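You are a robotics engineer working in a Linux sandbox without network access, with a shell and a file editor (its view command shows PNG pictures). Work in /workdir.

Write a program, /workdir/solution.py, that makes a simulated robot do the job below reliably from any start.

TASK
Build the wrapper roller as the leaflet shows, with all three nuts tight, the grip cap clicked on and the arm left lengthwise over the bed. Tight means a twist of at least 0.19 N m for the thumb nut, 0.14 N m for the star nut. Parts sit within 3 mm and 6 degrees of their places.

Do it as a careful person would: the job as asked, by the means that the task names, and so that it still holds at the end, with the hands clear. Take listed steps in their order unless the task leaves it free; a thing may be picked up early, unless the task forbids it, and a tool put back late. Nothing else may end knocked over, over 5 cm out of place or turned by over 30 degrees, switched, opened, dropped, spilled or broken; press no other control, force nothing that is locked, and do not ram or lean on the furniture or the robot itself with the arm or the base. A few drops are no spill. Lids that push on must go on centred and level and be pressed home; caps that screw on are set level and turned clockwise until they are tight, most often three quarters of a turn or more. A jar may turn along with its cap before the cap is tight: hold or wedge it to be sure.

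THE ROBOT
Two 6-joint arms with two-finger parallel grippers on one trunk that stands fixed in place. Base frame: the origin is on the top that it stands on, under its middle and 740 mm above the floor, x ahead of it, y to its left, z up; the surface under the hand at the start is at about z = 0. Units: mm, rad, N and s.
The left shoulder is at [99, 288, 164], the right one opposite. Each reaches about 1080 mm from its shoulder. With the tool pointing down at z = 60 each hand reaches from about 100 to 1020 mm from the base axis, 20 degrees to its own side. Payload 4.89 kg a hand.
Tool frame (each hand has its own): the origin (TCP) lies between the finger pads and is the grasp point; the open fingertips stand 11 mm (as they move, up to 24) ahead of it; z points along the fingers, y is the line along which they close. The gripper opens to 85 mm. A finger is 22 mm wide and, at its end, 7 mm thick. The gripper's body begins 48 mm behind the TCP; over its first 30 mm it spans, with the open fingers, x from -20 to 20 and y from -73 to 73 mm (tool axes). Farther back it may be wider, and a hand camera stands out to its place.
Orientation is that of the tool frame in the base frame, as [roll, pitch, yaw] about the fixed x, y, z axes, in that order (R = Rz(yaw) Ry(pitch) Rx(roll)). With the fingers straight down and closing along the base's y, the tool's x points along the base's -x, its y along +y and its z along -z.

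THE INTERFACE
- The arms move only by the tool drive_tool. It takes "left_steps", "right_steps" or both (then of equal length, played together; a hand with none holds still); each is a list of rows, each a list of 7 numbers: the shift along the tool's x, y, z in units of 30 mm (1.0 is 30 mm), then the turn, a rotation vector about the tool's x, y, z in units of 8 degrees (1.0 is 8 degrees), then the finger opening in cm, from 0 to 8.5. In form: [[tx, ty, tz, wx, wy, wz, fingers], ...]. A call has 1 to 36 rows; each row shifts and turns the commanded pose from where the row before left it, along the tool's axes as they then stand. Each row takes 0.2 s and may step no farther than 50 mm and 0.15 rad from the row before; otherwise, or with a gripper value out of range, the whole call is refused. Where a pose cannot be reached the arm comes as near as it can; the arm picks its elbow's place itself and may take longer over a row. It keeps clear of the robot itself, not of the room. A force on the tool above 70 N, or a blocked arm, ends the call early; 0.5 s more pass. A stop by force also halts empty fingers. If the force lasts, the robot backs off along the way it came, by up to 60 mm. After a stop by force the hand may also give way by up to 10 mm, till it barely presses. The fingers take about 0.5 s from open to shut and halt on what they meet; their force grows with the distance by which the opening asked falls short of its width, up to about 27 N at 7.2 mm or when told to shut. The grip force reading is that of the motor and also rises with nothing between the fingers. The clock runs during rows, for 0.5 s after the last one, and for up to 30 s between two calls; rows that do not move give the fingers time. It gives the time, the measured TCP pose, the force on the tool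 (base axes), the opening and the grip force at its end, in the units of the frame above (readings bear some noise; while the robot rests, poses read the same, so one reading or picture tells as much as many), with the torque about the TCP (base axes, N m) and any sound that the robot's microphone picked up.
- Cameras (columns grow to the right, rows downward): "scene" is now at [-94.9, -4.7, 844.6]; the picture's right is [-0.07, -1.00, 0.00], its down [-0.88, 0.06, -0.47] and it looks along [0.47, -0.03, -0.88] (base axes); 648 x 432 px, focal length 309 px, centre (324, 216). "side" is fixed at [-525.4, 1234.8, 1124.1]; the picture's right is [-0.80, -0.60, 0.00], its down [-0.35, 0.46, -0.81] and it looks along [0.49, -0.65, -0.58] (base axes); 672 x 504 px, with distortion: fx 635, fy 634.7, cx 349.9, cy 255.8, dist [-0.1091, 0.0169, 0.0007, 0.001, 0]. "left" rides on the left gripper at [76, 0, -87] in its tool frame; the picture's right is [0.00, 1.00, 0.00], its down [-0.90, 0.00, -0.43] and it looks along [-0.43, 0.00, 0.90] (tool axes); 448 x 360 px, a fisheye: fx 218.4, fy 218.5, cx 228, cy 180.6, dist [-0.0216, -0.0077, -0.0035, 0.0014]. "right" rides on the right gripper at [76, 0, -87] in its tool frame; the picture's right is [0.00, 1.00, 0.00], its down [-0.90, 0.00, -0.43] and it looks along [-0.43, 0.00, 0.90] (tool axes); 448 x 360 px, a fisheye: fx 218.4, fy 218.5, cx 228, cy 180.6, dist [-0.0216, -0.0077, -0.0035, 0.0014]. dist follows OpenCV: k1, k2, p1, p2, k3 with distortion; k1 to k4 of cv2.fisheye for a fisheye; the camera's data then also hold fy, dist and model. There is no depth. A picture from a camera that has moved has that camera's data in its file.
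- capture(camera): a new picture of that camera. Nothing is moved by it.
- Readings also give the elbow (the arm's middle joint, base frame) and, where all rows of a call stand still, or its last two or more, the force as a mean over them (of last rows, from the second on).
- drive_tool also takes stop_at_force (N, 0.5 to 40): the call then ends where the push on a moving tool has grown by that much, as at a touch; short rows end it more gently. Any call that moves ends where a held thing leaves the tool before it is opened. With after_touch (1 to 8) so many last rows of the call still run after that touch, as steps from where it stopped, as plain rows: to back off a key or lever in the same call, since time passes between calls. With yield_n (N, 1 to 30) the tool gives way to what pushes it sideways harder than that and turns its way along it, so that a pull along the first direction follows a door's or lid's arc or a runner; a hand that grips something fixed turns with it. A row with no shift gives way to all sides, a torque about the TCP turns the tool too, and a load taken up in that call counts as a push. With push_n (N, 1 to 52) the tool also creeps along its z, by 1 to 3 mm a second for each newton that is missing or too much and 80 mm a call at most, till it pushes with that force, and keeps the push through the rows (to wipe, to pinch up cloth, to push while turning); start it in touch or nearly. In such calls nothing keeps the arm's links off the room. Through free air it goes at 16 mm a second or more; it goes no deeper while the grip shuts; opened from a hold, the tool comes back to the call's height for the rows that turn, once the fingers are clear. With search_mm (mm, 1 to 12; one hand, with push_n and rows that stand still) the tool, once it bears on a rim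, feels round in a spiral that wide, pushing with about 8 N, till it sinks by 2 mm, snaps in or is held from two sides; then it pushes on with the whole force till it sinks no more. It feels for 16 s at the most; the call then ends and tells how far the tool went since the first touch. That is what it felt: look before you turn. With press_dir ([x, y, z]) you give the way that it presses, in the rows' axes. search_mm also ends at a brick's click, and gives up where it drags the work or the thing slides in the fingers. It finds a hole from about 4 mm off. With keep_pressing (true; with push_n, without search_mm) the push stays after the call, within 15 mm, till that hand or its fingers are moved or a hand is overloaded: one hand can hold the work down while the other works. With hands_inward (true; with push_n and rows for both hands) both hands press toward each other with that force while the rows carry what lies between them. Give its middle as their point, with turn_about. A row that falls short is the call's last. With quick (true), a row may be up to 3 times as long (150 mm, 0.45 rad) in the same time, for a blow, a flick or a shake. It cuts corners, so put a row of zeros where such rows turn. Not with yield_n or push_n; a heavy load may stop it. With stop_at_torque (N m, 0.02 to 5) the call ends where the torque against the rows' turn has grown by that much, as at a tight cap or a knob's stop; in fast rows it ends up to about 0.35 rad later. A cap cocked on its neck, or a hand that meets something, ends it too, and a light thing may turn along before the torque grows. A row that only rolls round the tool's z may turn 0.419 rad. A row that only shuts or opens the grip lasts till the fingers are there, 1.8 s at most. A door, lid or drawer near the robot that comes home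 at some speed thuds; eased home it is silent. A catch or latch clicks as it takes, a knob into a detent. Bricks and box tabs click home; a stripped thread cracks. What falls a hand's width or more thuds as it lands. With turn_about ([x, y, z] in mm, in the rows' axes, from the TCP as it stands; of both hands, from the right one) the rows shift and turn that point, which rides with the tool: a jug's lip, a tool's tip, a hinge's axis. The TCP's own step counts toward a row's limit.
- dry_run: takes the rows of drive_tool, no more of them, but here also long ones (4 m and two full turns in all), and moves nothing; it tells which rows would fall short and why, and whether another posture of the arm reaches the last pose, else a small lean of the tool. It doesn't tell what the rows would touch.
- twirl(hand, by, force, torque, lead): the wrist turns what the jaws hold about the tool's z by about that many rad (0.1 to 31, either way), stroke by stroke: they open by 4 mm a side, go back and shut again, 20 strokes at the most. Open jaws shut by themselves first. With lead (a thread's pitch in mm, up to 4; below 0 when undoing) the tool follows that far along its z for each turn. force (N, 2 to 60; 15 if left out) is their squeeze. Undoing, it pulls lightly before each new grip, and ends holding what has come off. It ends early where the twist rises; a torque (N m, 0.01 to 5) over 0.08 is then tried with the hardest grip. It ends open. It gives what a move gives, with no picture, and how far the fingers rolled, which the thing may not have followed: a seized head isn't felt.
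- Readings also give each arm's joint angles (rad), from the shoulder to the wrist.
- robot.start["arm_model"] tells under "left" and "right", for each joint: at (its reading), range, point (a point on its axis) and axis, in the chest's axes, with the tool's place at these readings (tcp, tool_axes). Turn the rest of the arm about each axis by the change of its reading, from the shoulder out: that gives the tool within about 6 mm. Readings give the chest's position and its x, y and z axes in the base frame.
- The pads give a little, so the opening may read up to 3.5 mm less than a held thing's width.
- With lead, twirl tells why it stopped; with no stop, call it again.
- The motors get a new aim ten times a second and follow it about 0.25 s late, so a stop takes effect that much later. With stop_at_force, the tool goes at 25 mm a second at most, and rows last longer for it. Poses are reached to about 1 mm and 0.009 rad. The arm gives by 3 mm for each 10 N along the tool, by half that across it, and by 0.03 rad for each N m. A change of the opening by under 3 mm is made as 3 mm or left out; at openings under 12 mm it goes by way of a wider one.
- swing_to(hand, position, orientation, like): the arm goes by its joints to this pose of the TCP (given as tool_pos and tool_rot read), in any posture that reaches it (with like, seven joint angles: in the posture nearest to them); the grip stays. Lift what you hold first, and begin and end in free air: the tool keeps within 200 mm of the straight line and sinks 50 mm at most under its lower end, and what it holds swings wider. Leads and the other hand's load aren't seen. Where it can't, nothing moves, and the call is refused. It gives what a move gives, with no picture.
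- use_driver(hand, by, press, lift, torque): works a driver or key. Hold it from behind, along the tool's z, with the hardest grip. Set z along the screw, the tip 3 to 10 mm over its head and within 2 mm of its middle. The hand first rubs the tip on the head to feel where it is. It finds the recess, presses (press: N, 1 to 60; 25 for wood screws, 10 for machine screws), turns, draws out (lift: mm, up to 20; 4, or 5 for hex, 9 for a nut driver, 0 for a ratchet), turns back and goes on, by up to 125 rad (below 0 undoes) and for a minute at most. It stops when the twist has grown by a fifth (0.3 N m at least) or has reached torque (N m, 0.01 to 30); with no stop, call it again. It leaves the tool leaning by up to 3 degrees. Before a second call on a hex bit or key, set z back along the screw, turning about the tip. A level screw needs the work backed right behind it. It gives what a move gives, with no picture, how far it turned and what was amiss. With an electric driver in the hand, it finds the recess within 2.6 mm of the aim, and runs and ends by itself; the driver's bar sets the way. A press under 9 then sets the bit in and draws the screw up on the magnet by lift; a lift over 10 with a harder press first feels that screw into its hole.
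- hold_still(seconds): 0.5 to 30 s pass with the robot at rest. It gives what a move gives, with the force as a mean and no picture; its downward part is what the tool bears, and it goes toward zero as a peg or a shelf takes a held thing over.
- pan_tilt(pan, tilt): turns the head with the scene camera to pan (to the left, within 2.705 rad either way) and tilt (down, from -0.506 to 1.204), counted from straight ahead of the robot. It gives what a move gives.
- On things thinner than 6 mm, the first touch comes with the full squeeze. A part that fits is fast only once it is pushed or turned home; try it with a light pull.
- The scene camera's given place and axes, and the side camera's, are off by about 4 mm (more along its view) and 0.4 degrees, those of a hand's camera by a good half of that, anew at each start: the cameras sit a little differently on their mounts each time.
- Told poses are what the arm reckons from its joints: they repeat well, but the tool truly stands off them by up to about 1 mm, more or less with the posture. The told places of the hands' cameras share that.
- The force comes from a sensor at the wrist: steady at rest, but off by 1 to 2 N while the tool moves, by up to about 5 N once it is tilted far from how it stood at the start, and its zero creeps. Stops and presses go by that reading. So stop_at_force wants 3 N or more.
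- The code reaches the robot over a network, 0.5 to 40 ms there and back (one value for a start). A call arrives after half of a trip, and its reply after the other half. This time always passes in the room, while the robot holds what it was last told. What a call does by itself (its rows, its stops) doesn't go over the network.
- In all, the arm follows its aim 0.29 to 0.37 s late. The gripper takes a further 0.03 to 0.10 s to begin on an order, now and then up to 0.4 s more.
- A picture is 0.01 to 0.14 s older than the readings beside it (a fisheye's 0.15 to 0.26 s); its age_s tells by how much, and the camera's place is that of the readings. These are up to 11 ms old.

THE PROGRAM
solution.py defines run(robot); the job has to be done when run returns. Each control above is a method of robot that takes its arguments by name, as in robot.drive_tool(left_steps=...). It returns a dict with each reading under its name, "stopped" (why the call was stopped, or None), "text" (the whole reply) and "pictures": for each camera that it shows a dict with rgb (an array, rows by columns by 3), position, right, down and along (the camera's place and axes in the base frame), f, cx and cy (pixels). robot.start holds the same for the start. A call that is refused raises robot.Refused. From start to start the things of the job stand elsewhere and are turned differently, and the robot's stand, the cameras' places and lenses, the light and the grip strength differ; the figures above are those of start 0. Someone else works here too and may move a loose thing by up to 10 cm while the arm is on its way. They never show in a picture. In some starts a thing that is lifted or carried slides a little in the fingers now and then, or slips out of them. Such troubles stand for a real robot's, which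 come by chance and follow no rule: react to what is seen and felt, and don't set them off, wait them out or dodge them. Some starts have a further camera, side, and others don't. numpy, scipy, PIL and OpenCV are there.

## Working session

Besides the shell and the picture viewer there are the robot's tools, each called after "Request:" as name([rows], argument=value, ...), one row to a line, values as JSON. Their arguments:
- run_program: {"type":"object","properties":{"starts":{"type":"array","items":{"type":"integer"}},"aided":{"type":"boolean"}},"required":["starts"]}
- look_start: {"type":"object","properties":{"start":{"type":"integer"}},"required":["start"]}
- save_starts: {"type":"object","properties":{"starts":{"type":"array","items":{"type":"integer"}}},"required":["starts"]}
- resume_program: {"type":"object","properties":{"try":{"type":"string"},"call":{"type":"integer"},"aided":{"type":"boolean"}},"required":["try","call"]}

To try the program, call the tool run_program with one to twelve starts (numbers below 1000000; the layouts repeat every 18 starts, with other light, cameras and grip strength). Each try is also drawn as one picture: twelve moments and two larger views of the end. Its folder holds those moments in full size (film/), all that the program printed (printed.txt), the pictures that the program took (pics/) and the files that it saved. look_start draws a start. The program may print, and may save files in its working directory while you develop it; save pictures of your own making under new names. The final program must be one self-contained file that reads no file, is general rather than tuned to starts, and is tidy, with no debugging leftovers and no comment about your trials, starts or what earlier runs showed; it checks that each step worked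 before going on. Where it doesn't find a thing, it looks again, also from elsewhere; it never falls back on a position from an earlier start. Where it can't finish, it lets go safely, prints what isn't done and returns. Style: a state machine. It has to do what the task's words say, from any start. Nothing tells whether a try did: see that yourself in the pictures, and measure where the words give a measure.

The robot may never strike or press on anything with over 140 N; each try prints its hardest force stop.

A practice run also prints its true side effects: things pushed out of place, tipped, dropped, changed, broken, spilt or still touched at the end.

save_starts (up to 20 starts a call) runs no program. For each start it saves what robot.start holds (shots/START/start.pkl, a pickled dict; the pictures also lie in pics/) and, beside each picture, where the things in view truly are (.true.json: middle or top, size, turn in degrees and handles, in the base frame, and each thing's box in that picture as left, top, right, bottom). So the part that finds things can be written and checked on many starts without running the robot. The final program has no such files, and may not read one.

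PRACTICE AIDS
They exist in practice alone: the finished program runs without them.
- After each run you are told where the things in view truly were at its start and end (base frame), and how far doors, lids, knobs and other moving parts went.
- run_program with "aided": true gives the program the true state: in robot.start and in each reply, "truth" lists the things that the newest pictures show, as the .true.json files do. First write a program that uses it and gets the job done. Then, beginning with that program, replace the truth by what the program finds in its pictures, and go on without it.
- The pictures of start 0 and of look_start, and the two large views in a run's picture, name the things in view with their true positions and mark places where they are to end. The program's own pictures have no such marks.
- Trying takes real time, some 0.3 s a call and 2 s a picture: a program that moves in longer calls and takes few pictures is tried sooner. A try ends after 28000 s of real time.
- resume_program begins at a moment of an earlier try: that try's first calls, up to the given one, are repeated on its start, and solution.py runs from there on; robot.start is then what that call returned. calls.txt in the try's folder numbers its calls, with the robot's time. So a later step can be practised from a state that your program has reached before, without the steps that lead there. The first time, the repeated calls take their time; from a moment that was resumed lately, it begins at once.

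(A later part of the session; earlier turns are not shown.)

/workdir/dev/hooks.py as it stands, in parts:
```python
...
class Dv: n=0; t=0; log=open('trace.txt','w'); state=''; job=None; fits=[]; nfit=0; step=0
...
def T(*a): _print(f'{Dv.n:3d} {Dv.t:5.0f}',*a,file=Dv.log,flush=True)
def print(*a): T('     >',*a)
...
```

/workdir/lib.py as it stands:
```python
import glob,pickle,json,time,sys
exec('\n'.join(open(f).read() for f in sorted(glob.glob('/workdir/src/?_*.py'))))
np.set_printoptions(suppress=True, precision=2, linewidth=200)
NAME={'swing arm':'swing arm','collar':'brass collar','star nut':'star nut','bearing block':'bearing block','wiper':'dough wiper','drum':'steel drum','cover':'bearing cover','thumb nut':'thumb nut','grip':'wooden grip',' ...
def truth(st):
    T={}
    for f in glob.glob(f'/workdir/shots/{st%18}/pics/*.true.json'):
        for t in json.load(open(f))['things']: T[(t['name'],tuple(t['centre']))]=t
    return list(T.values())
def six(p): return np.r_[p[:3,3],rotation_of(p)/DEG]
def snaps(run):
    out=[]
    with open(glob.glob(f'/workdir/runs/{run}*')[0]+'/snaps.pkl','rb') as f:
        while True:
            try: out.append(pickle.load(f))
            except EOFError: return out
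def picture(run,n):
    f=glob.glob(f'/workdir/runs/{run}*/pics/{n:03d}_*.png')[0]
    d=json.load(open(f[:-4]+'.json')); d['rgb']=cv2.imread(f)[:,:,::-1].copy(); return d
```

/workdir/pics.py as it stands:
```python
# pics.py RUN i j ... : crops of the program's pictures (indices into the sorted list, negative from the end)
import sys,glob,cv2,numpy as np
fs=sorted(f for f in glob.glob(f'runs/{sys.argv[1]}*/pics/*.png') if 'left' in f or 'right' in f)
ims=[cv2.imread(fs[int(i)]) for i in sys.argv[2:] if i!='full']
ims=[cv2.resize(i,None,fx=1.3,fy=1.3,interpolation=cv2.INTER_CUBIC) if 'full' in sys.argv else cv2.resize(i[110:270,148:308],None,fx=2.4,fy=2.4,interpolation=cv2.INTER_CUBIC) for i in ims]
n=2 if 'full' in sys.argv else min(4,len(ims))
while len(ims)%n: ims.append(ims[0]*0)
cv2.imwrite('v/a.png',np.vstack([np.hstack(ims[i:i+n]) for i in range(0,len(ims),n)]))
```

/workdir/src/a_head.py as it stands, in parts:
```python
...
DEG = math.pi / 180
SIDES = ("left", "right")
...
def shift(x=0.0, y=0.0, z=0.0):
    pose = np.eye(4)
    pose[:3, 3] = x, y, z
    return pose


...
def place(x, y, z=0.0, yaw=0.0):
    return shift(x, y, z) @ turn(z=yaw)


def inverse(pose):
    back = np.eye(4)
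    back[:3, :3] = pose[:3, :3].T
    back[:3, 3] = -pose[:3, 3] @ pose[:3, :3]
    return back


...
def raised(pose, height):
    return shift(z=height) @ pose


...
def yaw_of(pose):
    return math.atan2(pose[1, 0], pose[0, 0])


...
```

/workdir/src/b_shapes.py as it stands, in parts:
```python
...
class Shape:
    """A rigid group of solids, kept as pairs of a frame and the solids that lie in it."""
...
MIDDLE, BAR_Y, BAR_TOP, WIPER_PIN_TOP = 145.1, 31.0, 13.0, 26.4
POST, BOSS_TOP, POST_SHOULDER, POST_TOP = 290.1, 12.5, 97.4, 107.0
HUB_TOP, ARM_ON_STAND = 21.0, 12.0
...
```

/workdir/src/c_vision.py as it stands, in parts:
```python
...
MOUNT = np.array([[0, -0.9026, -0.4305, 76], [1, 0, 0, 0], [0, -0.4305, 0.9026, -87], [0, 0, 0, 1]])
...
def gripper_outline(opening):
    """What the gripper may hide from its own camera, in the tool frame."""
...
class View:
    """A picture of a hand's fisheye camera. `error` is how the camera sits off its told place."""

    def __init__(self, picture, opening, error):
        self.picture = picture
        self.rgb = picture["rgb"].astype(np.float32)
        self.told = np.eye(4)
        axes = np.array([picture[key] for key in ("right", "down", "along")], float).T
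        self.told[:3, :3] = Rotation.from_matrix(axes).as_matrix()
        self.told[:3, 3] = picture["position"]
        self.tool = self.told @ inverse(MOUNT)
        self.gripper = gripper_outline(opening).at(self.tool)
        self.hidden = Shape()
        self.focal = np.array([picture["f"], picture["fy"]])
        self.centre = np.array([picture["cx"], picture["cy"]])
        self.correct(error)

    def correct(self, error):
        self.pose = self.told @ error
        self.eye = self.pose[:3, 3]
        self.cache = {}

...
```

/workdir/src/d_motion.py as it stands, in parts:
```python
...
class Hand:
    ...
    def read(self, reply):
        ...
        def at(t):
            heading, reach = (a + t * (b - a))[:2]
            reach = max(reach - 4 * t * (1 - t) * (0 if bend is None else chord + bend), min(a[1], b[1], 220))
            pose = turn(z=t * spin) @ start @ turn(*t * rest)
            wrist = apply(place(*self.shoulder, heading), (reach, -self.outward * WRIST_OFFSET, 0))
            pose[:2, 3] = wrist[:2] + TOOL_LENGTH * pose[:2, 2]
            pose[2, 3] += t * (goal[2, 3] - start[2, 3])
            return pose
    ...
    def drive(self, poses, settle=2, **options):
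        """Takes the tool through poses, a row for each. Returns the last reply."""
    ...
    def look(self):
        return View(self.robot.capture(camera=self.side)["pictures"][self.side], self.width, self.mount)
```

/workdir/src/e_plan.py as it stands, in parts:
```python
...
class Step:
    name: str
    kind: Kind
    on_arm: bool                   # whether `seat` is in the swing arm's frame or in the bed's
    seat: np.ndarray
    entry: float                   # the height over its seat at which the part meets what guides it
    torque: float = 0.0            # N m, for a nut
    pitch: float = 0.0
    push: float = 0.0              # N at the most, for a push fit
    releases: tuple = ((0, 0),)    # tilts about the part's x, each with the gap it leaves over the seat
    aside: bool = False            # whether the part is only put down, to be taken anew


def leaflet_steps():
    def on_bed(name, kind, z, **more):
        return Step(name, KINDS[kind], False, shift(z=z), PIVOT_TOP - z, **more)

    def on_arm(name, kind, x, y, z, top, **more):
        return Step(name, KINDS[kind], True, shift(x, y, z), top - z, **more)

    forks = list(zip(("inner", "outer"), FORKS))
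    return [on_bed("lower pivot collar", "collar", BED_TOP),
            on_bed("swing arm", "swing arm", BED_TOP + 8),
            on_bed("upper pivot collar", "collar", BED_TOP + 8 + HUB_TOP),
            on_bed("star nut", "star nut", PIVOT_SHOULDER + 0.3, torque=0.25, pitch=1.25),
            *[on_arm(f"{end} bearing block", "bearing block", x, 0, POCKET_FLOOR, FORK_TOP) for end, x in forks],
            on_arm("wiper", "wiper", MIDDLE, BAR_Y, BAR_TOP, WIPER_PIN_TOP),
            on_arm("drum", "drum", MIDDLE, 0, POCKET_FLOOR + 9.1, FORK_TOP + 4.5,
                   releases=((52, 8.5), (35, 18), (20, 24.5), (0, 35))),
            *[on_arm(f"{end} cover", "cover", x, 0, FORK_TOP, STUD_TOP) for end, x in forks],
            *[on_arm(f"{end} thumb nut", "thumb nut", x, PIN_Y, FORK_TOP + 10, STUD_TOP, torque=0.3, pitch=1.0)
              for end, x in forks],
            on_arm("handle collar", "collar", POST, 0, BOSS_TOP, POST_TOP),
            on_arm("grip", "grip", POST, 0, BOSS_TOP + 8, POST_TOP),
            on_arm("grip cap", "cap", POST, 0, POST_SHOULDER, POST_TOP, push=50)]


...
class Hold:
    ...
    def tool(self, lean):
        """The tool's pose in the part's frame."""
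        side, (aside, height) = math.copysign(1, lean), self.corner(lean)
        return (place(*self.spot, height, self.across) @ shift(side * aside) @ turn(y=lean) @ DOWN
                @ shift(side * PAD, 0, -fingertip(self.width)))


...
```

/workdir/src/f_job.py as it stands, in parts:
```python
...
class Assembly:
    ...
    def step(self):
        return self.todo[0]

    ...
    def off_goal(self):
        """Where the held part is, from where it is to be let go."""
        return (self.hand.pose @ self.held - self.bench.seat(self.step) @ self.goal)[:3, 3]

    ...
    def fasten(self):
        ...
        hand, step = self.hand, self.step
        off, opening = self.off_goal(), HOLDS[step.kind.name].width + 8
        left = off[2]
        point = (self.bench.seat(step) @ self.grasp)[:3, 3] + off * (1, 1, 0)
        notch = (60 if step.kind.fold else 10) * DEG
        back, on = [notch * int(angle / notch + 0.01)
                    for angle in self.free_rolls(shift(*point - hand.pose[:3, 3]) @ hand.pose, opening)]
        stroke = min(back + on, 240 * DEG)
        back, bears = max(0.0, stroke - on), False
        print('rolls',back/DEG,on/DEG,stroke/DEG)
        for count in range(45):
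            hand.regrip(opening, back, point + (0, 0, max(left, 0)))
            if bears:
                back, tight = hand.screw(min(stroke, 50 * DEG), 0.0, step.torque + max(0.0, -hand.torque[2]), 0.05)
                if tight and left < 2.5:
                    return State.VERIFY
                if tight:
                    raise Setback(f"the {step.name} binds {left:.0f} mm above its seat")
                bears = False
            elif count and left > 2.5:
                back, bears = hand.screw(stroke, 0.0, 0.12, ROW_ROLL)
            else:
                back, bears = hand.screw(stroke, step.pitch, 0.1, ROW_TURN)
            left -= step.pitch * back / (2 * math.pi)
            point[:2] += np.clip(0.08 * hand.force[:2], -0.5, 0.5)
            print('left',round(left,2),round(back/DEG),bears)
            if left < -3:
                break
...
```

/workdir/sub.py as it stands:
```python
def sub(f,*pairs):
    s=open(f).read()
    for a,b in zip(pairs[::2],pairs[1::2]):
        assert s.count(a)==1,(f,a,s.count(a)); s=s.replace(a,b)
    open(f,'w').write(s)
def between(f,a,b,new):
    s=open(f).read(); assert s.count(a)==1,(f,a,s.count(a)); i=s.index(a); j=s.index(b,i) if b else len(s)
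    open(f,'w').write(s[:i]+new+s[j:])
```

```bash
cd /workdir && sed -n '76,$p' runs/026_start0/trace.txt | cut -c1-175 | grep -v "drive [0-9]*  \[" | awk 'NR<=62'
```

```text
317   702    fit 16 check_hold q=0.72 seen=0.76 d= [-1.24 -0.05  0.   -0.    0.    0.  ] at [425.29 135.99 100.3 ] 37.2
317   702    fit 17 locate q=0.62 seen=0.37 d= [-0.03 -0.16 -0.    0.    0.    0.32] at [396.8  184.22  18.  ] -82.4
319   706    l drive 11 {'force': 5} [425.8, 135.5, 96.3] F [0.1, -0.1, 0.8] M [0.0, 0.03, 0.01] w 26.4 row 7: TOUCH 
320   708    l drive 10 {'force': 5} [424.6, 134.3, 93.5] F [-0.5, 0.2, 0.7] M [-0.04, 0.0, 0.01] w 26.4 row 8: TOUCH 
320   708 FASTEN
320   708      > rolls 9.99999999999999 230.0 239.99999999999997
323   720    l drive 35 {'torque': 0.1} [425.4, 134.4, 92.6] F [0.62, -0.65, 0.16] M [0.04, -0.02, -0.02] w 26.0  
323   720      > left 6.23 240 False
326   730    l drive 14 {'torque': 0.12} [424.4, 134.4, 92.5] F [-0.25, -0.03, -0.79] M [-0.02, -0.13, -0.03] w 24.8  
326   730      > left 5.56 240 False
329   740    l drive 14 {'torque': 0.12} [424.7, 135.1, 92.1] F [-2.03, 0.45, 0.06] M [0.03, -0.05, -0.02] w 26.0  
329   740      > left 4.9 240 False
332   749    l drive 14 {'torque': 0.12} [424.6, 135.1, 91.2] F [-0.29, 0.68, -0.02] M [-0.06, 0.04, -0.03] w 26.4  
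332   749      > left 4.23 240 False
335   758    l drive 14 {'torque': 0.12} [424.9, 135.0, 90.2] F [-0.37, 0.41, 0.61] M [-0.07, -0.12, -0.02] w 24.8  
335   758      > left 3.56 240 False
338   768    l drive 14 {'torque': 0.12} [425.2, 134.5, 89.5] F [1.14, -0.28, -0.74] M [0.07, -0.04, -0.04] w 26.4  
338   768      > left 2.9 240 False
341   777    l drive 14 {'torque': 0.12} [424.7, 135.2, 88.8] F [-0.76, 0.88, 0.12] M [-0.06, -0.03, -0.02] w 26.4  
341   777      > left 2.23 240 False
344   791    l drive 35 {'torque': 0.1} [425.0, 134.9, 88.1] F [-0.19, 0.26, -0.28] M [-0.06, -0.02, -0.02] w 24.4  
344   791      > left 1.56 240 False
347   807    l drive 35 {'torque': 0.1} [424.7, 134.9, 87.9] F [-0.24, 0.2, 0.52] M [0.02, 0.0, -0.05] w 26.0  
347   807      > left 0.9 240 False
350   813    l drive 35 {'torque': 0.1} [424.7, 134.6, 88.0] F [-0.9, 0.3, -0.3] M [-0.05, -0.12, -0.08] w 26.4 row 2: the torque grew by the amount asked [cmd=meas] 
350   813      > left 0.89 3 True
353   818    l drive 21 {'torque': 0.3} [424.7, 134.7, 87.0] F [-0.9, 0.3, 0.2] M [-0.06, -0.14, -0.04] w 26.0 row 3: the torque grew by the amount asked [cmd=meas] 
353   818 VERIFY
356   822    fit 18 locate q=0.58 seen=0.42 d= [ 0.37 -0.01  0.   -0.    0.   -0.49] at [396.46 184.1   18.  ] -82.9
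356   822    fit 19 shows_seated q=0.45 seen=1.00 d= [-0.99  0.25 -0.41  0.01 -0.06 -0.  ] at [424.48 135.96  57.09] 42.4
356   822      > off seat [ -0.88  -0.12  -0.41   0.07  -0.02 125.28]
356   822 ===== 11 outer thumb nut
358   826 PLAN right part [ 379.26 -307.99   -0.  ] grasp [ 0.    0.   28.74  0.    0.    0.  ] pick [ -4.   310.68  -0.    -0.     4.  ] goal [  0.   0.   0.   0.   0. 165.] 
358   826 PICK
360   830    fit 20 pick q=0.77 seen=1.00 d= [-0.15 -0.38 -0.    0.    0.   -0.  ] at [ 376.49 -306.62   -0.  ] -0.0
362   834    r drive 9 {'force': 8} [376.0, -306.1, 28.5] F [0.14, -0.11, 0.28] M [0.02, -0.01, 0.03] w 42.8  
364   836    fit 21 pick q=0.64 seen=0.67 d= [-0.34  1.21 -0.    0.   -0.   -0.  ] at [ 376.15 -305.41   -0.  ] -0.0
365   838 CARRY
366   845 INSERT
367   845    fit 22 check_hold q=0.51 seen=0.68 d= [-1.29 -0.01 -0.    0.    0.    0.02] at [446.93 -48.68  97.51] 82.2
367   845    fit 23 locate q=0.72 seen=0.58 d= [-0.04 -0.09 -0.    0.    0.    0.14] at [395.14 184.    18.  ] -82.8
369   849    r drive 11 {'force': 5} [447.5, -51.4, 92.4] F [-0.3, -0.4, 0.3] M [0.0, -0.07, -0.02] w 24.8 row 9: TOUCH 
369   849 FASTEN
369   849      > rolls 59.99999999999999 80.0 140.0
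372   860    r drive 22 {'torque': 0.1} [446.6, -50.1, 92.4] F [-0.5, -0.22, 0.05] M [0.02, -0.05, -0.02] w 26.4  
372   860      > left 6.02 140 False
375   868    r drive 10 {'torque': 0.12} [446.9, -49.9, 91.8] F [0.21, -0.9, -0.35] M [-0.15, -0.04, 0.0] w 26.4  
375   868      > left 5.63 140 False
378   877    r drive 10 {'torque': 0.12} [446.1, -50.2, 91.9] F [-0.48, -0.33, -0.02] M [0.01, -0.02, 0.02] w 26.4  
378   877      > left 5.24 140 False
381   886    r drive 10 {'torque': 0.12} [446.8, -50.0, 91.7] F [-0.62, 0.17, 0.16] M [0.02, -0.08, -0.01] w 26.0  
381   886      > left 4.85 140 False
384   894    r drive 10 {'torque': 0.12} [446.9, -50.0, 91.1] F [-0.3, -0.3, -0.14] M [0.04, -0.02, -0.03] w 24.8  
384   894      > left 4.46 140 False
387   901    r drive 10 {'torque': 0.12} [447.0, -49.8, 91.0] F [0.12, 0.57, -0.22] M [-0.01, -0.15, -0.04] w 24.4  
387   901      > left 4.07 140 False
390   908    r drive 10 {'torque': 0.12} [447.2, -50.2, 90.4] F [-0.45, -0.12, -0.33] M [0.0, -0.1, -0.01] w 24.8  
390   908      > left 3.68 140 False
393   916    r drive 10 {'torque': 0.12} [447.0, -50.0, 90.0] F [-0.16, 0.2, -0.29] M [0.0, -0.08, 0.0] w 24.8  
393   916      > left 3.29 140 False
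396   923    r drive 10 {'torque': 0.12} [446.6, -50.2, 89.4] F [-1.19, 0.89, -0.4] M [-0.18, -0.03, -0.01] w 24.8  
396   923      > left 2.9 140 False
```

```bash
cd /workdir && sed -n '76,$p' runs/026_start0/trace.txt | cut -c1-175 | grep -v "drive [0-9]*  \[" | awk 'NR>62' | grep -v "> left" | awk '{ if ($0 ~ /TOUCH/) {t++; if (t>5 && t%4) next} else t=0; print}'
```

```text
399   932    r drive 10 {'torque': 0.12} [447.2, -50.2, 88.7] F [-0.18, -0.24, -0.45] M [0.02, -0.11, -0.04] w 24.8  
402   940    r drive 10 {'torque': 0.12} [446.8, -50.2, 88.5] F [-0.23, -0.11, -0.18] M [-0.05, -0.08, 0.0] w 24.8  
405   950    r drive 22 {'torque': 0.1} [447.0, -49.8, 88.0] F [-0.13, -0.16, -0.67] M [-0.04, -0.05, -0.04] w 24.8  
408   961    r drive 22 {'torque': 0.1} [446.4, -49.9, 87.9] F [0.2, 0.05, -0.74] M [-0.03, -0.23, -0.04] w 24.4  
411   973    r drive 22 {'torque': 0.1} [446.5, -49.8, 87.4] F [-1.24, 0.18, -0.29] M [-0.17, -0.03, -0.04] w 24.8  
414   984    r drive 22 {'torque': 0.1} [446.8, -50.1, 87.1] F [-0.27, 0.33, -0.36] M [-0.17, -0.04, -0.04] w 24.8  
417   992    r drive 22 {'torque': 0.1} [447.0, -50.0, 86.6] F [-1.5, 0.3, -0.4] M [0.01, 0.02, -0.11] w 24.8 row 15: the torque grew by the amount asked [cmd=meas] 
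420  1000    r drive 21 {'torque': np.float64(0.33000812021917225)} [445.8, -50.0, 87.0] F [-0.4, -0.7, -0.6] M [0.1, -0.04, -0.2] w 24.8 row 10: the torque grew by the amount
420  1000 VERIFY
423  1003    fit 24 locate q=0.75 seen=0.60 d= [ 0.18  0.48 -0.   -0.   -0.   -0.89] at [397.68 183.86  18.  ] -83.7
423  1003    fit 25 shows_seated q=0.62 seen=1.00 d= [-0.17 -0.33 -0.23  0.05  0.1  -0.  ] at [446.16 -50.36  57.27] 116.9
423  1003      > off seat [   0.04    0.37   -0.23    0.15   -0.04 -159.43]
423  1003 ===== 12 handle collar
425  1011 PLAN left part [418.05 462.68  -0.  ] grasp [ 4.04  0.   27.66  0.   25.    0.  ] pick [ 36.19 411.45  23.1   -9.83  21.8 ] goal [ 0.  0.  0.  0.  0. 30.] cpu 1.0
425  1011 PICK
427  1014    fit 26 pick q=0.86 seen=1.00 d= [-0.18  0.18  0.    0.   -0.    0.  ] at [417.87 461.98   0.  ] 60.0
429  1019    l drive 10 {'force': 8} [419.8, 465.2, 27.2] F [-0.48, 0.11, -0.19] M [-0.07, -0.09, 0.05] w 48.4  
431  1020    fit 27 pick q=0.70 seen=0.83 d= [ 0.27 -0.49 -0.    0.   -0.    0.  ] at [418.14 461.49   0.  ] 60.0
432  1022 CARRY
434  1033 INSERT
435  1033    fit 28 check_hold q=0.72 seen=0.81 d= [ 1.87  0.76  0.   -0.    0.   -0.04] at [ 435.34 -114.83  155.1 ] -53.8
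435  1033    fit 29 locate q=0.66 seen=0.46 d= [ 1.14 -0.14 -0.   -0.   -0.   -0.71] at [398.27 184.14  18.  ] -83.6
437  1038    l drive 36 {'force': 5} [433.9, -109.7, 142.1] F [-1.0, 0.6, 0.4] M [-0.09, -0.14, -0.04] w 29.6 row 11: TOUCH 
438  1046    l drive 36 {'force': 5} [434.2, -109.8, 81.1] F [-1.0, 0.9, 0.1] M [-0.07, -0.11, -0.03] w 29.6 row 36: TOUCH 
439  1050    l drive 21 {'force': 5} [433.9, -110.0, 59.3] F [-1.6, 0.3, 1.3] M [-0.09, -0.22, -0.05] w 29.6 row 18: TOUCH 
440  1052    l drive 10 {'force': 5} [434.2, -108.6, 59.3] F [-1.1, -0.3, 2.0] M [-0.02, -0.2, -0.08] w 29.6 row 7: TOUCH 
441  1054    l drive 10 {'force': 5} [433.3, -108.7, 59.2] F [-1.4, 0.3, 1.0] M [-0.09, -0.22, -0.07] w 29.6 row 7: TOUCH 
444  1060    l drive 10 {'force': 5} [433.7, -108.3, 59.2] F [-1.2, -0.1, 1.7] M [-0.08, -0.24, -0.07] w 29.6 row 7: TOUCH 
448  1068    l drive 10 {'force': 5} [433.4, -109.6, 59.2] F [-0.9, 0.1, 1.5] M [-0.01, -0.21, -0.06] w 29.6 row 7: TOUCH 
452  1076    l drive 10 {'force': 5} [433.9, -107.9, 59.1] F [-1.0, 0.4, 1.2] M [-0.09, -0.18, -0.05] w 29.6 row 8: TOUCH 
456  1084    l drive 10 {'force': 5} [432.2, -108.6, 58.8] F [-0.9, 0.5, 1.1] M [-0.11, -0.17, -0.04] w 29.6 row 7: TOUCH 
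460  1092    l drive 9 {'force': 5} [435.4, -107.8, 58.8] F [-1.7, -0.4, 1.8] M [-0.05, -0.21, -0.08] w 29.6 row 7: TOUCH 
461  1094   !! Setback the handle collar stuck 2 mm above its seat
461  1094      > INSERT: the handle collar stuck 2 mm above its seat
461  1094 RECOVER
462  1101    l drive 36 {'force': 15} [433.1, -107.2, 131.2] F [-0.1, -6.5, -2.1] M [-0.15, -0.15, -0.03] w 29.6  
463  1106    l drive 18 {'force': 15} [432.5, -105.2, 161.7] F [-1.24, -0.11, 0.6] M [-0.03, -0.18, -0.07] w 29.6  
463  1106 CARRY
465  1117 SET_DOWN
467  1122    l drive 17 {'force': 4} [420.7, 466.9, 26.8] F [-0.5, -0.5, 0.3] M [0.04, -0.09, 0.0] w 29.6 row 15: TOUCH 
469  1126 ===== 12 handle collar
469  1126 SEARCH
475  1133 loose [('grip', 427, 394, 0.79), ('cap', 237, 396, 0.86), ('colla', 419, 463, 0.7)]
475  1133 ===== 12 handle collar
476  1133 PLAN left part [419.39 462.67  -0.  ] grasp [ 4.04  0.   27.66  0.   25.    0.  ] pick [ 36.08 412.79  23.09  -9.87  21.91] goal [ 0.  0.  0.  0.  0. 30.] cpu 0.8
476  1133 PICK
478  1138    fit 30 pick q=0.88 seen=1.00 d= [-0.34 -0.27  0.    0.   -0.   -0.  ] at [419.05 463.28   0.  ] 60.0
480  1142    l drive 10 {'force': 8} [421.5, 467.1, 28.1] F [-0.13, -0.94, -0.27] M [0.13, -0.02, -0.04] w 48.4  
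482  1144    fit 31 pick q=0.70 seen=0.83 d= [-0.03 -0.26 -0.    0.   -0.    0.  ] at [419.02 463.02   0.  ] 60.0
483  1146 CARRY
485  1157 INSERT
486  1157    fit 32 check_hold q=0.61 seen=0.83 d= [1.98 0.39 0.   0.   0.   0.08] at [ 439.8  -114.57  155.47] -53.1
486  1157    fit 33 locate q=0.62 seen=0.48 d= [ 0.57 -0.04 -0.   -0.   -0.    0.06] at [396.99 184.54  18.  ] -83.5
488  1167    l drive 36 {'force': 5} [434.3, -110.3, 89.1] F [-1.8, 0.3, 1.4] M [-0.06, -0.21, -0.07] w 29.6  
489  1170    l drive 20 {'force': 5} [434.4, -110.6, 69.9] F [-1.3, 0.6, 0.1] M [-0.02, -0.12, -0.05] w 29.6 row 12: TOUCH 
490  1173    l drive 15 {'force': 5} [433.6, -109.6, 60.0] F [-1.2, -0.2, 1.1] M [-0.02, -0.2, -0.07] w 29.6 row 12: TOUCH 
491  1175    l drive 10 {'force': 5} [433.6, -109.6, 60.0] F [-1.2, -0.3, 0.9] M [0.0, -0.2, -0.08] w 29.6 row 7: TOUCH 
492  1177    l drive 10 {'force': 5} [432.7, -108.6, 60.0] F [-0.8, 0.0, 1.6] M [-0.03, -0.16, -0.05] w 29.6 row 8: TOUCH 
493  1179    l drive 10 {'force': 5} [433.6, -109.0, 60.0] F [-1.1, -0.3, 1.4] M [-0.02, -0.18, -0.07] w 29.6 row 7: TOUCH 
496  1185    l drive 10 {'force': 5} [432.6, -108.9, 59.9] F [-1.0, -0.3, 1.2] M [-0.02, -0.18, -0.07] w 29.6 row 7: TOUCH 
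500  1193    l drive 10 {'force': 5} [434.7, -108.9, 60.0] F [-1.3, -0.1, 0.7] M [-0.03, -0.15, -0.08] w 29.6 row 7: TOUCH 
504  1200    l drive 9 {'force': 5} [434.2, -109.6, 59.6] F [-1.6, 0.1, 1.6] M [-0.06, -0.25, -0.08] w 29.6 row 7: TOUCH 
508  1208    l drive 9 {'force': 5} [432.5, -108.2, 59.5] F [-1.3, -0.8, 1.1] M [-0.01, -0.18, -0.08] w 29.6 row 6: TOUCH 
508  1208 VERIFY
511  1211    fit 34 locate q=0.70 seen=0.51 d= [ 0.08 -0.31  0.   -0.   -0.   -0.21] at [397.74 184.54  18.  ] -83.7
511  1211    fit 35 shows_seated q=0.49 seen=0.71 d= [-0.04 -0.59  0.59  0.02  0.   -0.  ] at [ 428.9  -104.15   31.09] -53.7
511  1211      > off seat [ 0.27 -0.53  0.59  0.02  0.01 29.99]
511  1211 ===== 13 grip
512  1211 PLAN left part [427.37 394.02  -0.  ] grasp [ 0.   0.  71.4  0.   0.   0. ] pick [ 17.29 343.05  -0.     0.    -2.29] goal [ 0.  0.  0.  0.  0. 45.] cpu 0.4
512  1211 PICK
514  1219    fit 36 pick q=0.86 seen=1.00 d= [ 0.23  0.41 -0.    0.   -0.    0.  ] at [425.85 394.44  -0.  ] 15.0
516  1223    l drive 9 {'force': 8} [426.1, 394.5, 70.8] F [-0.82, -0.13, 0.58] M [0.03, -0.15, 0.0] w 47.6  
518  1225    fit 37 pick q=0.84 seen=0.74 d= [ 0.1   0.28 -0.    0.   -0.    0.  ] at [425.95 394.71  -0.  ] 15.0
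519  1227 CARRY
520  1235 INSERT
521  1235    fit 38 check_hold q=0.76 seen=0.74 d= [ 1.32  0.65  0.   -0.   -0.    0.  ] at [ 427.74 -102.34  156.5 ] -38.6
521  1235    fit 39 locate q=0.66 seen=0.48 d= [ 0.12  0.02 -0.    0.   -0.    0.23] at [396.63 184.3   18.  ] -83.5
523  1245    l drive 36 {'force': 5} [429.7, -105.4, 133.4] F [-0.1, 0.1, 0.7] M [-0.03, -0.03, -0.01] w 32.0  
524  1248    l drive 16 {'force': 5} [429.6, -105.1, 111.2] F [-1.1, 0.5, 1.1] M [-0.04, -0.14, 0.0] w 32.0 row 14: TOUCH 
525  1250    l drive 9 {'force': 5} [429.7, -106.1, 111.1] F [-0.3, 0.2, 0.7] M [0.02, -0.07, 0.0] w 32.0 row 6: TOUCH 
525  1250 VERIFY
528  1253    fit 40 locate q=0.64 seen=0.42 d= [ 0.73 -0.29 -0.    0.   -0.   -0.46] at [398.74 183.79  18.  ] -84.0
528  1253    fit 41 shows_seated q=0.78 seen=0.82 d= [ 0.19 -0.29 -0.38  0.11  0.13 -0.  ] at [ 430.19 -105.05   38.12] -39.2
528  1253      > off seat [ 0.44  0.92 -0.38  0.06  0.17 44.81]
528  1253 ===== 14 grip cap
530  1259 PLAN right part [236.76 395.93   0.  ] grasp [ 0.   0.  27.4  0.   0.   0. ] pick [ 68.55 824.03   0.     0.     6.46] goal [  0.   0.   0.   0.   0. 105.] cpu 0.4
530  1259 PICK
533  1271    fit 42 pick q=0.89 seen=1.00 d= [-0.85 -0.01 -0.    0.   -0.   -0.  ] at [234.16 394.17   0.  ] 75.0
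535  1275    r drive 9 {'force': 8} [234.2, 393.7, 27.5] F [-0.1, -0.17, 0.13] M [0.04, -0.04, -0.02] w 40.4  
537  1276    fit 43 pick q=0.77 seen=0.65 d= [-0.52  0.27 -0.    0.   -0.   -0.  ] at [233.64 394.44   0.  ] 75.0
538  1278 CARRY
540  1287 INSERT
541  1287    fit 44 check_hold q=0.74 seen=0.65 d= [ 0.87  0.08 -0.    0.   -0.   -0.01] at [ 428.39 -105.77  155.51] 20.8
541  1287    fit 45 locate q=0.64 seen=0.51 d= [ 0.39  0.2   0.   -0.   -0.    0.42] at [395.53 183.19  18.  ] -83.5
543  1292    r drive 10 {'force': 5} [428.9, -105.7, 146.2] F [-0.6, 0.59, 0.49] M [-0.04, -0.12, 0.02] w 24.0  
543  1292 PRESS
544  1294    r drive 14 {'force': 10} [429.2, -105.1, 145.1] F [-0.9, 0.5, 2.0] M [-0.07, -0.06, 0.01] w 24.0 row 10: TOUCH 
544  1294      > [0.44 0.59 2.11] 
545  1296    r drive 14 {'force': 10} [428.9, -105.3, 145.1] F [-1.1, 0.0, 1.6] M [0.02, -0.09, 0.0] w 24.0 row 8: TOUCH 
545  1296      > [0.22 0.48 2.11] 
546  1299    r drive 14 {'force': 10} [429.3, -105.3, 145.1] F [-1.3, 0.6, 1.5] M [-0.06, -0.06, -0.01] w 24.0 row 8: TOUCH 
546  1299      > [0.62 0.48 2.11] 
547  1301    r drive 14 {'force': 10} [429.1, -105.3, 145.1] F [-0.8, 0.3, 1.4] M [-0.04, -0.02, -0.02] w 24.0 row 8: TOUCH 
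547  1301      > [0.42 0.48 2.11] 
547  1301 VERIFY
550  1304    fit 46 locate q=0.64 seen=0.42 d= [0.27 0.82 0.   0.   0.   0.46] at [397.24 183.56  18.  ] -83.9
550  1304    fit 47 shows_seated q=0.74 seen=1.00 d= [-0.33 -0.17  0.32  0.03 -0.08  0.  ] at [ 429.24 -104.5   115.72] 21.0
550  1304      > off seat [ -0.27   1.12   0.32   0.1   -0.03 104.92]
550  1304 FIND
550  1304 INSPECT
557  1317    fit 48 find_swing q=0.79 seen=0.92 d= [ 0.04 -0.3  -0.16 -0.    0.   -0.02] at [397.54 182.92  -0.03] -86.0
557  1317    fit 49 find_swing q=0.70 seen=0.31 d= [ 0.14  0.32  0.   -0.   -0.   -0.04] at [396.87 183.81  17.97] -83.6
557  1317 STRAIGHTEN
561  1332    r drive 15 {'force': 8} [429.1, -105.5, 110.3] F [-0.46, 0.07, 0.27] M [-0.01, -0.14, 0.01] w 48.0  
563  1335    r drive 9 {'force': 15} [418.2, -107.0, 110.8] F [2.08, 2.67, 3.1] M [-0.11, -0.06, -0.01] w 29.6  
565  1339 INSPECT
572  1353    fit 50 find_swing q=0.83 seen=0.92 d= [-0.26  0.22 -0.15 -0.    0.   -0.02] at [397.74 183.19  -0.18] -86.0
572  1353    fit 51 find_swing q=0.54 seen=0.31 d= [ 0.28  1.53  0.    0.   -0.   -0.2 ] at [397.29 183.03  17.79] -85.6
572  1353 FINISH
572  1353      > The wrapper roller is built.
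```

```bash
cd /workdir && python3 - <<'E'
exec(open('lib.py').read())
fs=sorted(glob.glob('runs/026_start0/pics/*.json'))
import re
tr=open('runs/026_start0/trace.txt').read().split('\n')
out=[]
for i,f in enumerate(fs):
    d=json.load(open(f)); d['rgb']=cv2.imread(f[:-5]+'.png')[:,:,::-1].copy()
    v=View(d,30,np.eye(4)); 
    if 18<=i<=34: print(i,f[-16:],v.tool[:3,3],d.get('age_s'))
E
```

```text
18 s/487_right.json [444.43 -49.5  146.1 ] 0.185
19 cs/492_left.json [434.74 490.67  87.4 ] 0.206
20 cs/496_left.json [420.45 466.    26.73] 0.201
21 cs/500_left.json [ 438.53 -119.53  180.9 ] 0.219
22 cs/539_left.json [418.03 462.71 189.72] 0.2
23 cs/542_left.json [417.59 462.7  189.35] 0.21
24 cs/545_left.json [435.57 491.68  87.67] 0.217
25 cs/549_left.json [421.73 468.06  27.49] 0.202
26 cs/553_left.json [ 443.71 -119.84  182.09] 0.197
27 cs/579_left.json [ 450.08 -130.45  118.92] 0.218
28 cs/582_left.json [428.38 394.82 132.6 ] 0.209
29 cs/586_left.json [426.76 394.94  70.42] 0.224
30 cs/589_left.json [ 429.11 -103.42  226.94] 0.204
31 cs/597_left.json [ 429.82 -106.13  170.23] 0.205
32 s/602_right.json [237.37 396.21  85.31] 0.179
33 s/606_right.json [233.65 394.49  27.15] 0.157
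34 s/610_right.json [ 428.52 -105.89  182.64] 0.162
```

```bash
cd /workdir && grep -n "^4\(30\|31\|34\|81\|82\|85\) \|^5\(17\|18\|20\) " runs/026_start0/trace.txt | cut -c1-150; python3 pics.py 026 20 21 25 26 29 30 33 34
```

```text
230:430  1020    l drive 3  [419.9, 465.2, 27.2] F [-0.38, 0.1, 0.01] M [-0.08, -0.07, 0.02] w 29.6  
231:431  1020    fit 27 pick q=0.70 seen=0.83 d= [ 0.27 -0.49 -0.    0.   -0.    0.  ] at [418.14 461.49   0.  ] 60.0
234:434  1033 INSERT
284:481  1144    l drive 3  [421.5, 467.2, 28.1] F [-0.13, -0.75, -0.02] M [0.12, 0.0, -0.04] w 29.6  
285:482  1144    fit 31 pick q=0.70 seen=0.83 d= [-0.03 -0.26 -0.    0.   -0.    0.  ] at [419.02 463.02   0.  ] 60.0
288:485  1157 INSERT
326:517  1225    l drive 3  [426.2, 394.5, 70.9] F [-0.84, -0.13, 0.92] M [0.03, -0.14, 0.02] w 32.0  
327:518  1225    fit 37 pick q=0.84 seen=0.74 d= [ 0.1   0.28 -0.    0.   -0.    0.  ] at [425.95 394.71  -0.  ] 15.0
330:520  1235 INSERT
```

View /workdir/v/a.png

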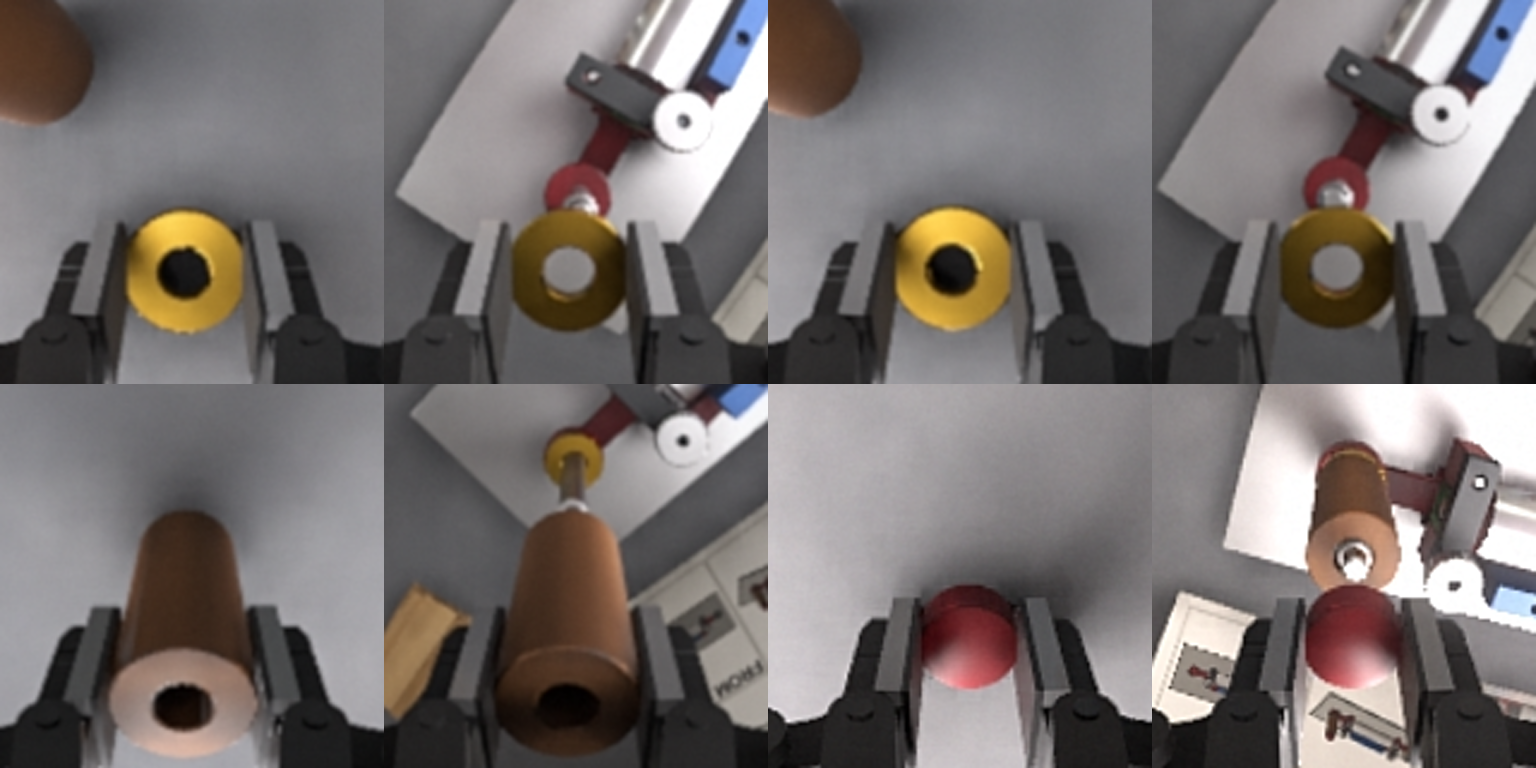

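```bash
cd /workdir && python3 - <<'E'
exec(open('lib.py').read())
import re
fs=sorted(glob.glob('runs/026_start0/pics/*.json'))
P=[]
for l in open('runs/026_start0/trace.txt'):
    m=re.match(r'\s*(\d+)\s+\d+\s+([lr]) drive.*?\[([-\d.]+), ([-\d.]+), ([-\d.]+)\] F',l)
    if m: P.append((m[2],np.array([float(x) for x in m.groups()[2:]])))
for i,f in enumerate(fs):
    d=json.load(open(f)); d['rgb']=np.zeros((2,2,3)); s='l' if 'left' in f else 'r'
    v=View(d,30,np.eye(4)); t=v.tool[:3,3]
    c=[p for h,p in P if h==s and np.linalg.norm(p-t)<2.5]
    if c and i%2==0: print(i,s,'base',t-c[-1],'tool',(t-c[-1])@v.tool[:3,:3], 'yaw',round(yaw_of(v.tool)/DEG))
print({k:v for k,v in json.load(open(fs[0])).items()})
E
```

```text
0 l base [ 1.21 -0.35 -0.5 ] tool [0.24 1.26 0.45] yaw 69
4 l base [ 0.38  0.75 -0.51] tool [-0.68  0.49  0.52] yaw -153
6 l base [ 0.39  0.4  -0.26] tool [0.34 0.44 0.26] yaw 98
8 l base [ 0.17  0.7  -0.58] tool [-0.84 -0.03  0.38] yaw -101
10 l base [ 0.34  0.34 -0.41] tool [0.18 0.38 0.47] yaw 97
12 l base [ 0.3   0.32 -0.06] tool [0.13 0.42 0.06] yaw 120
14 l base [ 0.12  0.57 -0.37] tool [-0.47  0.33  0.37] yaw -137
16 r base [-0.13  0.56 -0.49] tool [0.14 0.56 0.49] yaw 180
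18 r base [-0.97  0.8  -0.5 ] tool [-1.16  0.48  0.5 ] yaw -62
20 l base [-1.05 -1.2  -1.37] tool [0.83 0.32 1.9 ] yaw -120
24 l base [ 0.27  0.88 -0.73] tool [-1.12  0.2   0.29] yaw -120
28 l base [ 0.48  0.42 -0.3 ] tool [-0.57  0.29  0.3 ] yaw -165
32 r base [-0.63  0.71 -0.59] tool [-0.52  0.8   0.59] yaw -105
{'position': [298.7, 571.8, 145.8], 'right': [0.932, -0.3626, -0.0008], 'down': [-0.2746, -0.7072, 0.6515], 'along': [-0.2367, -0.607, -0.7586], 'f': 218.4, 'cx': 228.0, 'cy': 180.6, 'fy': 218.5, 'dist': [-0.0216, -0.0077, -0.0035, 0.0014], 'model': 'fisheye', 'age_s': 0.214}
```

```bash
cd /workdir && python3 - <<'E'
exec(open('lib.py').read())
for st in range(0,18,2):
    s=pickle.load(open(f'shots/{st}/start.pkl','rb'))
    o=[]
    for side in SIDES:
        p=shift(*s[f'{side}_tool_pos']); p[:3,:3]=Rotation.from_euler('xyz',s[f'{side}_tool_rot']).as_matrix()
        v=View(s['pictures'][side],85,np.eye(4))
        o.append(six(inverse(p)@v.tool))
    print(st,*o)
E
```

```text
0 [-0.4   0.55  0.3   0.    0.    0.05] [ 0.1   0.65  0.5  -0.04  0.    0.03]
2 [-0.61 -0.92  0.89  0.09 -0.01 -0.  ] [-1.29 -0.23  0.63 -0.02 -0.06 -0.03]
4 [-0.26  0.71  0.74 -0.03  0.03 -0.02] [ 0.3   0.25  0.69 -0.04  0.07  0.09]
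6 [-0.51  0.21  0.89 -0.09 -0.01 -0.05] [-0.41  0.96  0.61 -0.06 -0.07  0.01]
8 [ 0.55 -0.51  0.74 -0.01  0.03  0.16] [-0.74 -1.06  0.86 -0.05  0.04  0.06]
10 [-0.48  0.68  0.63 -0.12 -0.05  0.05] [ 0.5   0.37  0.52 -0.05 -0.06  0.08]
12 [ 0.18 -0.36  0.78  0.08 -0.01 -0.04] [-0.56 -0.68  0.16 -0.01 -0.05  0.  ]
14 [-0.08 -0.59  0.52  0.02  0.01  0.1 ] [-1.03 -0.52  0.67 -0.04  0.09 -0.02]
16 [-0.63  0.39  0.55 -0.09  0.12  0.11] [ 0.24  0.61  0.43 -0.11  0.03  0.02]
```

```bash
cd /workdir && python3 - <<'E'
exec(open('sub.py').read())
between('src/c_vision.py',"    def __init__(self, picture","        self.hidden = Shape()","""    def __init__(self, picture, tool, opening, error):
        self.picture, self.tool = picture, tool
        self.rgb = picture["rgb"].astype(np.float32)
        self.gripper = gripper_outline(opening).at(tool)
""")
sub('src/c_vision.py',"self.pose = self.told @ error","self.pose = self.tool @ MOUNT @ error","sits off its told place.\"\"\"\n\n    def __init__","sits off MOUNT.\"\"\"\n\n    def __init__")
sub('src/d_motion.py','["pictures"][self.side], self.width, self.mount)','["pictures"][self.side], self.pose, self.width, self.mount)')
sub('src/e_plan.py','POST, 0, BOSS_TOP, POST_TOP)','POST, 0, HANDLE_FOOT, POST_TOP)','BOSS_TOP + 8, POST_TOP)','HANDLE_FOOT + 8, POST_TOP)',
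 'torque=0.25,','torque=0.14,','torque=0.3,','torque=0.19,','# N m, for a nut','# N m, at which a nut counts as tight')
sub('src/b_shapes.py',"POST, BOSS_TOP, POST_SHOULDER, POST_TOP = 290.1, 12.5, 97.4, 107.0","POST, BOSS_TOP, HANDLE_FOOT, POST_SHOULDER, POST_TOP = 290.1, 12.5, 14.0, 97.4, 107.0")
sub('src/f_job.py',"back, bears = max(0.0, stroke - on), False","back, bears, margin = max(0.0, stroke - on), False, 1.7",
"0.0, step.torque + max(0.0, -hand.torque[2]), 0.05)","0.0, margin * step.torque + max(0.0, -hand.torque[2]), 0.05)",
"                bears = False\n","                bears, margin = False, max(1.25, margin - 0.15)\n")
E
grep -n "\.told" src/* dev/hooks.py
cat >> lib.py <<'E'
def told_tool(p):
    t=np.eye(4); t[:3,:3]=Rotation.from_matrix(np.array([p[k] for k in('right','down','along')],float).T).as_matrix(); t[:3,3]=p['position']
    return t@inverse(MOUNT)
E
cat > dev/x1.py <<'E'
def experiment(job,state):
    Dv.state='PRESS'; h=job.hand
    for force in (20,30,40,40):
        reply=h.drive([raised(h.pose,-1.0*k) for k in range(1,22)],3,stop_at_force=force)
        T(job.off_goal(), reply['text'][-420:].replace('\n',' | '))
    h.look()
E
python3 mk.py snap=026:543:PRESS exp=dev/x1.py
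```

```text
runs/026_start0 PRESS 543 step [14]
```

Request:
resume_program(try="026_start0", call=543)

```text
start 0: the program ran to its end; ended at 1308 s after 5 calls; force stops 0; side effects: sr grip is still touched; sr cap is still touched; picture: runs/027_start0/film.png
truly, at the start (base frame, mm): roller bed middle [408.0, 29.0, 30.0], turned -86.0 degrees; swing arm middle [216.0, 24.0, 61.0], turned -92.0 degrees; brass collar middle [325.0, 274.0, 4.0], turned -171.0 degrees; brass collar middle [490.0, 347.0, 4.0], turned -50.0 degrees; brass collar middle [417.0, 461.0, 4.0], turned 170.0 degrees; bearing block middle [261.0, 300.0, 13.0], turned -173.0 degrees; bearing cover middle [317.0, 399.0, 5.0], turned 28.0 degrees; bearing block middle [549.0, 383.0, 13.0], turned -52.0 degrees; bearing cover middle [256.0, 466.0, 5.0], turned -112.0 degrees; dough wiper middle [289.0, -455.0, 13.0], turned -11.0 degrees; steel drum middle [471.0, -303.0, 27.0], turned 15.0 degrees; wooden grip middle [426.0, 394.0, 38.0], turned 149.0 degrees; thumb nut middle [251.0, -265.0, 8.0], turned 74.0 degrees; thumb nut middle [378.0, -307.0, 8.0], turned 61.0 degrees; star nut middle [183.0, -291.0, 9.0], turned -158.0 degrees; grip cap middle [235.0, 394.0, 8.0], turned 74.0 degrees
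truly, at the end (base frame, mm): roller bed middle [408.0, 29.0, 30.0], turned -86.0 degrees; swing arm middle [417.0, 38.0, 68.0], turned -84.0 degrees; brass collar middle [397.0, 183.0, 44.0], turned 179.0 degrees; brass collar middle [397.0, 183.0, 14.0], turned -46.0 degrees; brass collar middle [430.0, -105.0, 36.0], turned 59.0 degrees; bearing block middle [424.0, -53.0, 34.0], turned -84.0 degrees; bearing cover middle [404.0, 131.0, 53.0], turned -83.0 degrees; bearing block middle [403.0, 131.0, 34.0], turned -84.0 degrees; bearing cover middle [424.0, -54.0, 53.0], turned 96.0 degrees; dough wiper middle [444.0, 42.0, 45.0], turned 96.0 degrees; steel drum middle [414.0, 41.0, 30.0], turned 6.0 degrees; wooden grip middle [430.0, -105.0, 78.0], turned 95.0 degrees; thumb nut middle [425.0, 134.0, 65.0], turned 164.0 degrees; thumb nut middle [446.0, -51.0, 65.0], turned 141.0 degrees; star nut middle [397.0, 183.0, 57.0], turned -49.0 degrees; grip cap middle [430.0, -105.0, 124.0], turned 20.0 degrees
calls 548 time 1307.7 todo 1
```

```bash
cd /workdir && cat runs/027_start0/trace.txt | cut -c1-520
```

```text
544  1296    r drive 24 {'force': 20} [429.5, -105.1, 139.0] F [0.0, -0.4, 0.8] M [0.01, -0.17, 0.01] w 24.0 row 18: TOUCH {'heard': 'snap'}
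544  1296 [ 1.05  0.71 -4.  ]  1.569, 0.042] | right_elbow: [87.1, -399.9, 587.9] | right joints allow a turn about the tool's z of: [2.967, -2.967] | chest position: [0.0, -0.0, 164.1] | chest axes: [[1.0, 0.0, 0.0], [0.0, 1.0, 0.0], [0.0, 0.0, 1.0]] | head pan, tilt: [-0.072, 1.077] | heard: snap | stopped in row 18 (right hand): the force on the tool changed by as much as was asked; the commanded pose now lies on the row's line, as far along as the tool got
545  1299    r drive 24 {'force': 30} [429.7, -105.1, 138.8] F [-0.2, 0.0, 1.1] M [-0.11, -0.18, 0.01] w 24.0 row 14: TOUCH 
545  1299 [ 1.07  0.7  -4.19] 2.046, 2.122, 1.567, 0.04] | right_elbow: [88.1, -400.1, 587.9] | right joints allow a turn about the tool's z of: [2.967, -2.967] | chest position: [0.0, -0.0, 164.1] | chest axes: [[1.0, 0.0, 0.0], [0.0, 1.0, 0.0], [0.0, 0.0, 1.0]] | head pan, tilt: [-0.072, 1.077] | stopped in row 14 (right hand): the force on the tool changed by as much as was asked; the commanded pose now lies on the row's line, as far along as the tool got
546  1304    r drive 24 {'force': 40} [429.6, -105.1, 138.7] F [0.0, 0.1, 1.7] M [-0.13, -0.17, 0.03] w 24.0 row 18: TOUCH 
546  1304 [ 0.96  0.63 -4.29] 2.046, 2.122, 1.569, 0.04] | right_elbow: [88.1, -400.1, 587.9] | right joints allow a turn about the tool's z of: [2.967, -2.967] | chest position: [0.0, -0.0, 164.1] | chest axes: [[1.0, 0.0, 0.0], [0.0, 1.0, 0.0], [0.0, 0.0, 1.0]] | head pan, tilt: [-0.072, 1.077] | stopped in row 18 (right hand): the force on the tool changed by as much as was asked; the commanded pose now lies on the row's line, as far along as the tool got
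547  1308    r drive 24 {'force': 40} [430.0, -105.1, 138.7] F [-0.3, -0.1, 1.9] M [-0.13, -0.17, 0.02] w 24.0 row 18: TOUCH 
547  1308 [ 1.34  0.63 -4.29] 2.044, 2.121, 1.569, 0.04] | right_elbow: [89.0, -398.9, 587.9] | right joints allow a turn about the tool's z of: [2.967, -2.967] | chest position: [0.0, -0.0, 164.1] | chest axes: [[1.0, 0.0, 0.0], [0.0, 1.0, 0.0], [0.0, 0.0, 1.0]] | head pan, tilt: [-0.072, 1.077] | stopped in row 18 (right hand): the force on the tool changed by as much as was asked; the commanded pose now lies on the row's line, as far along as the tool got
```

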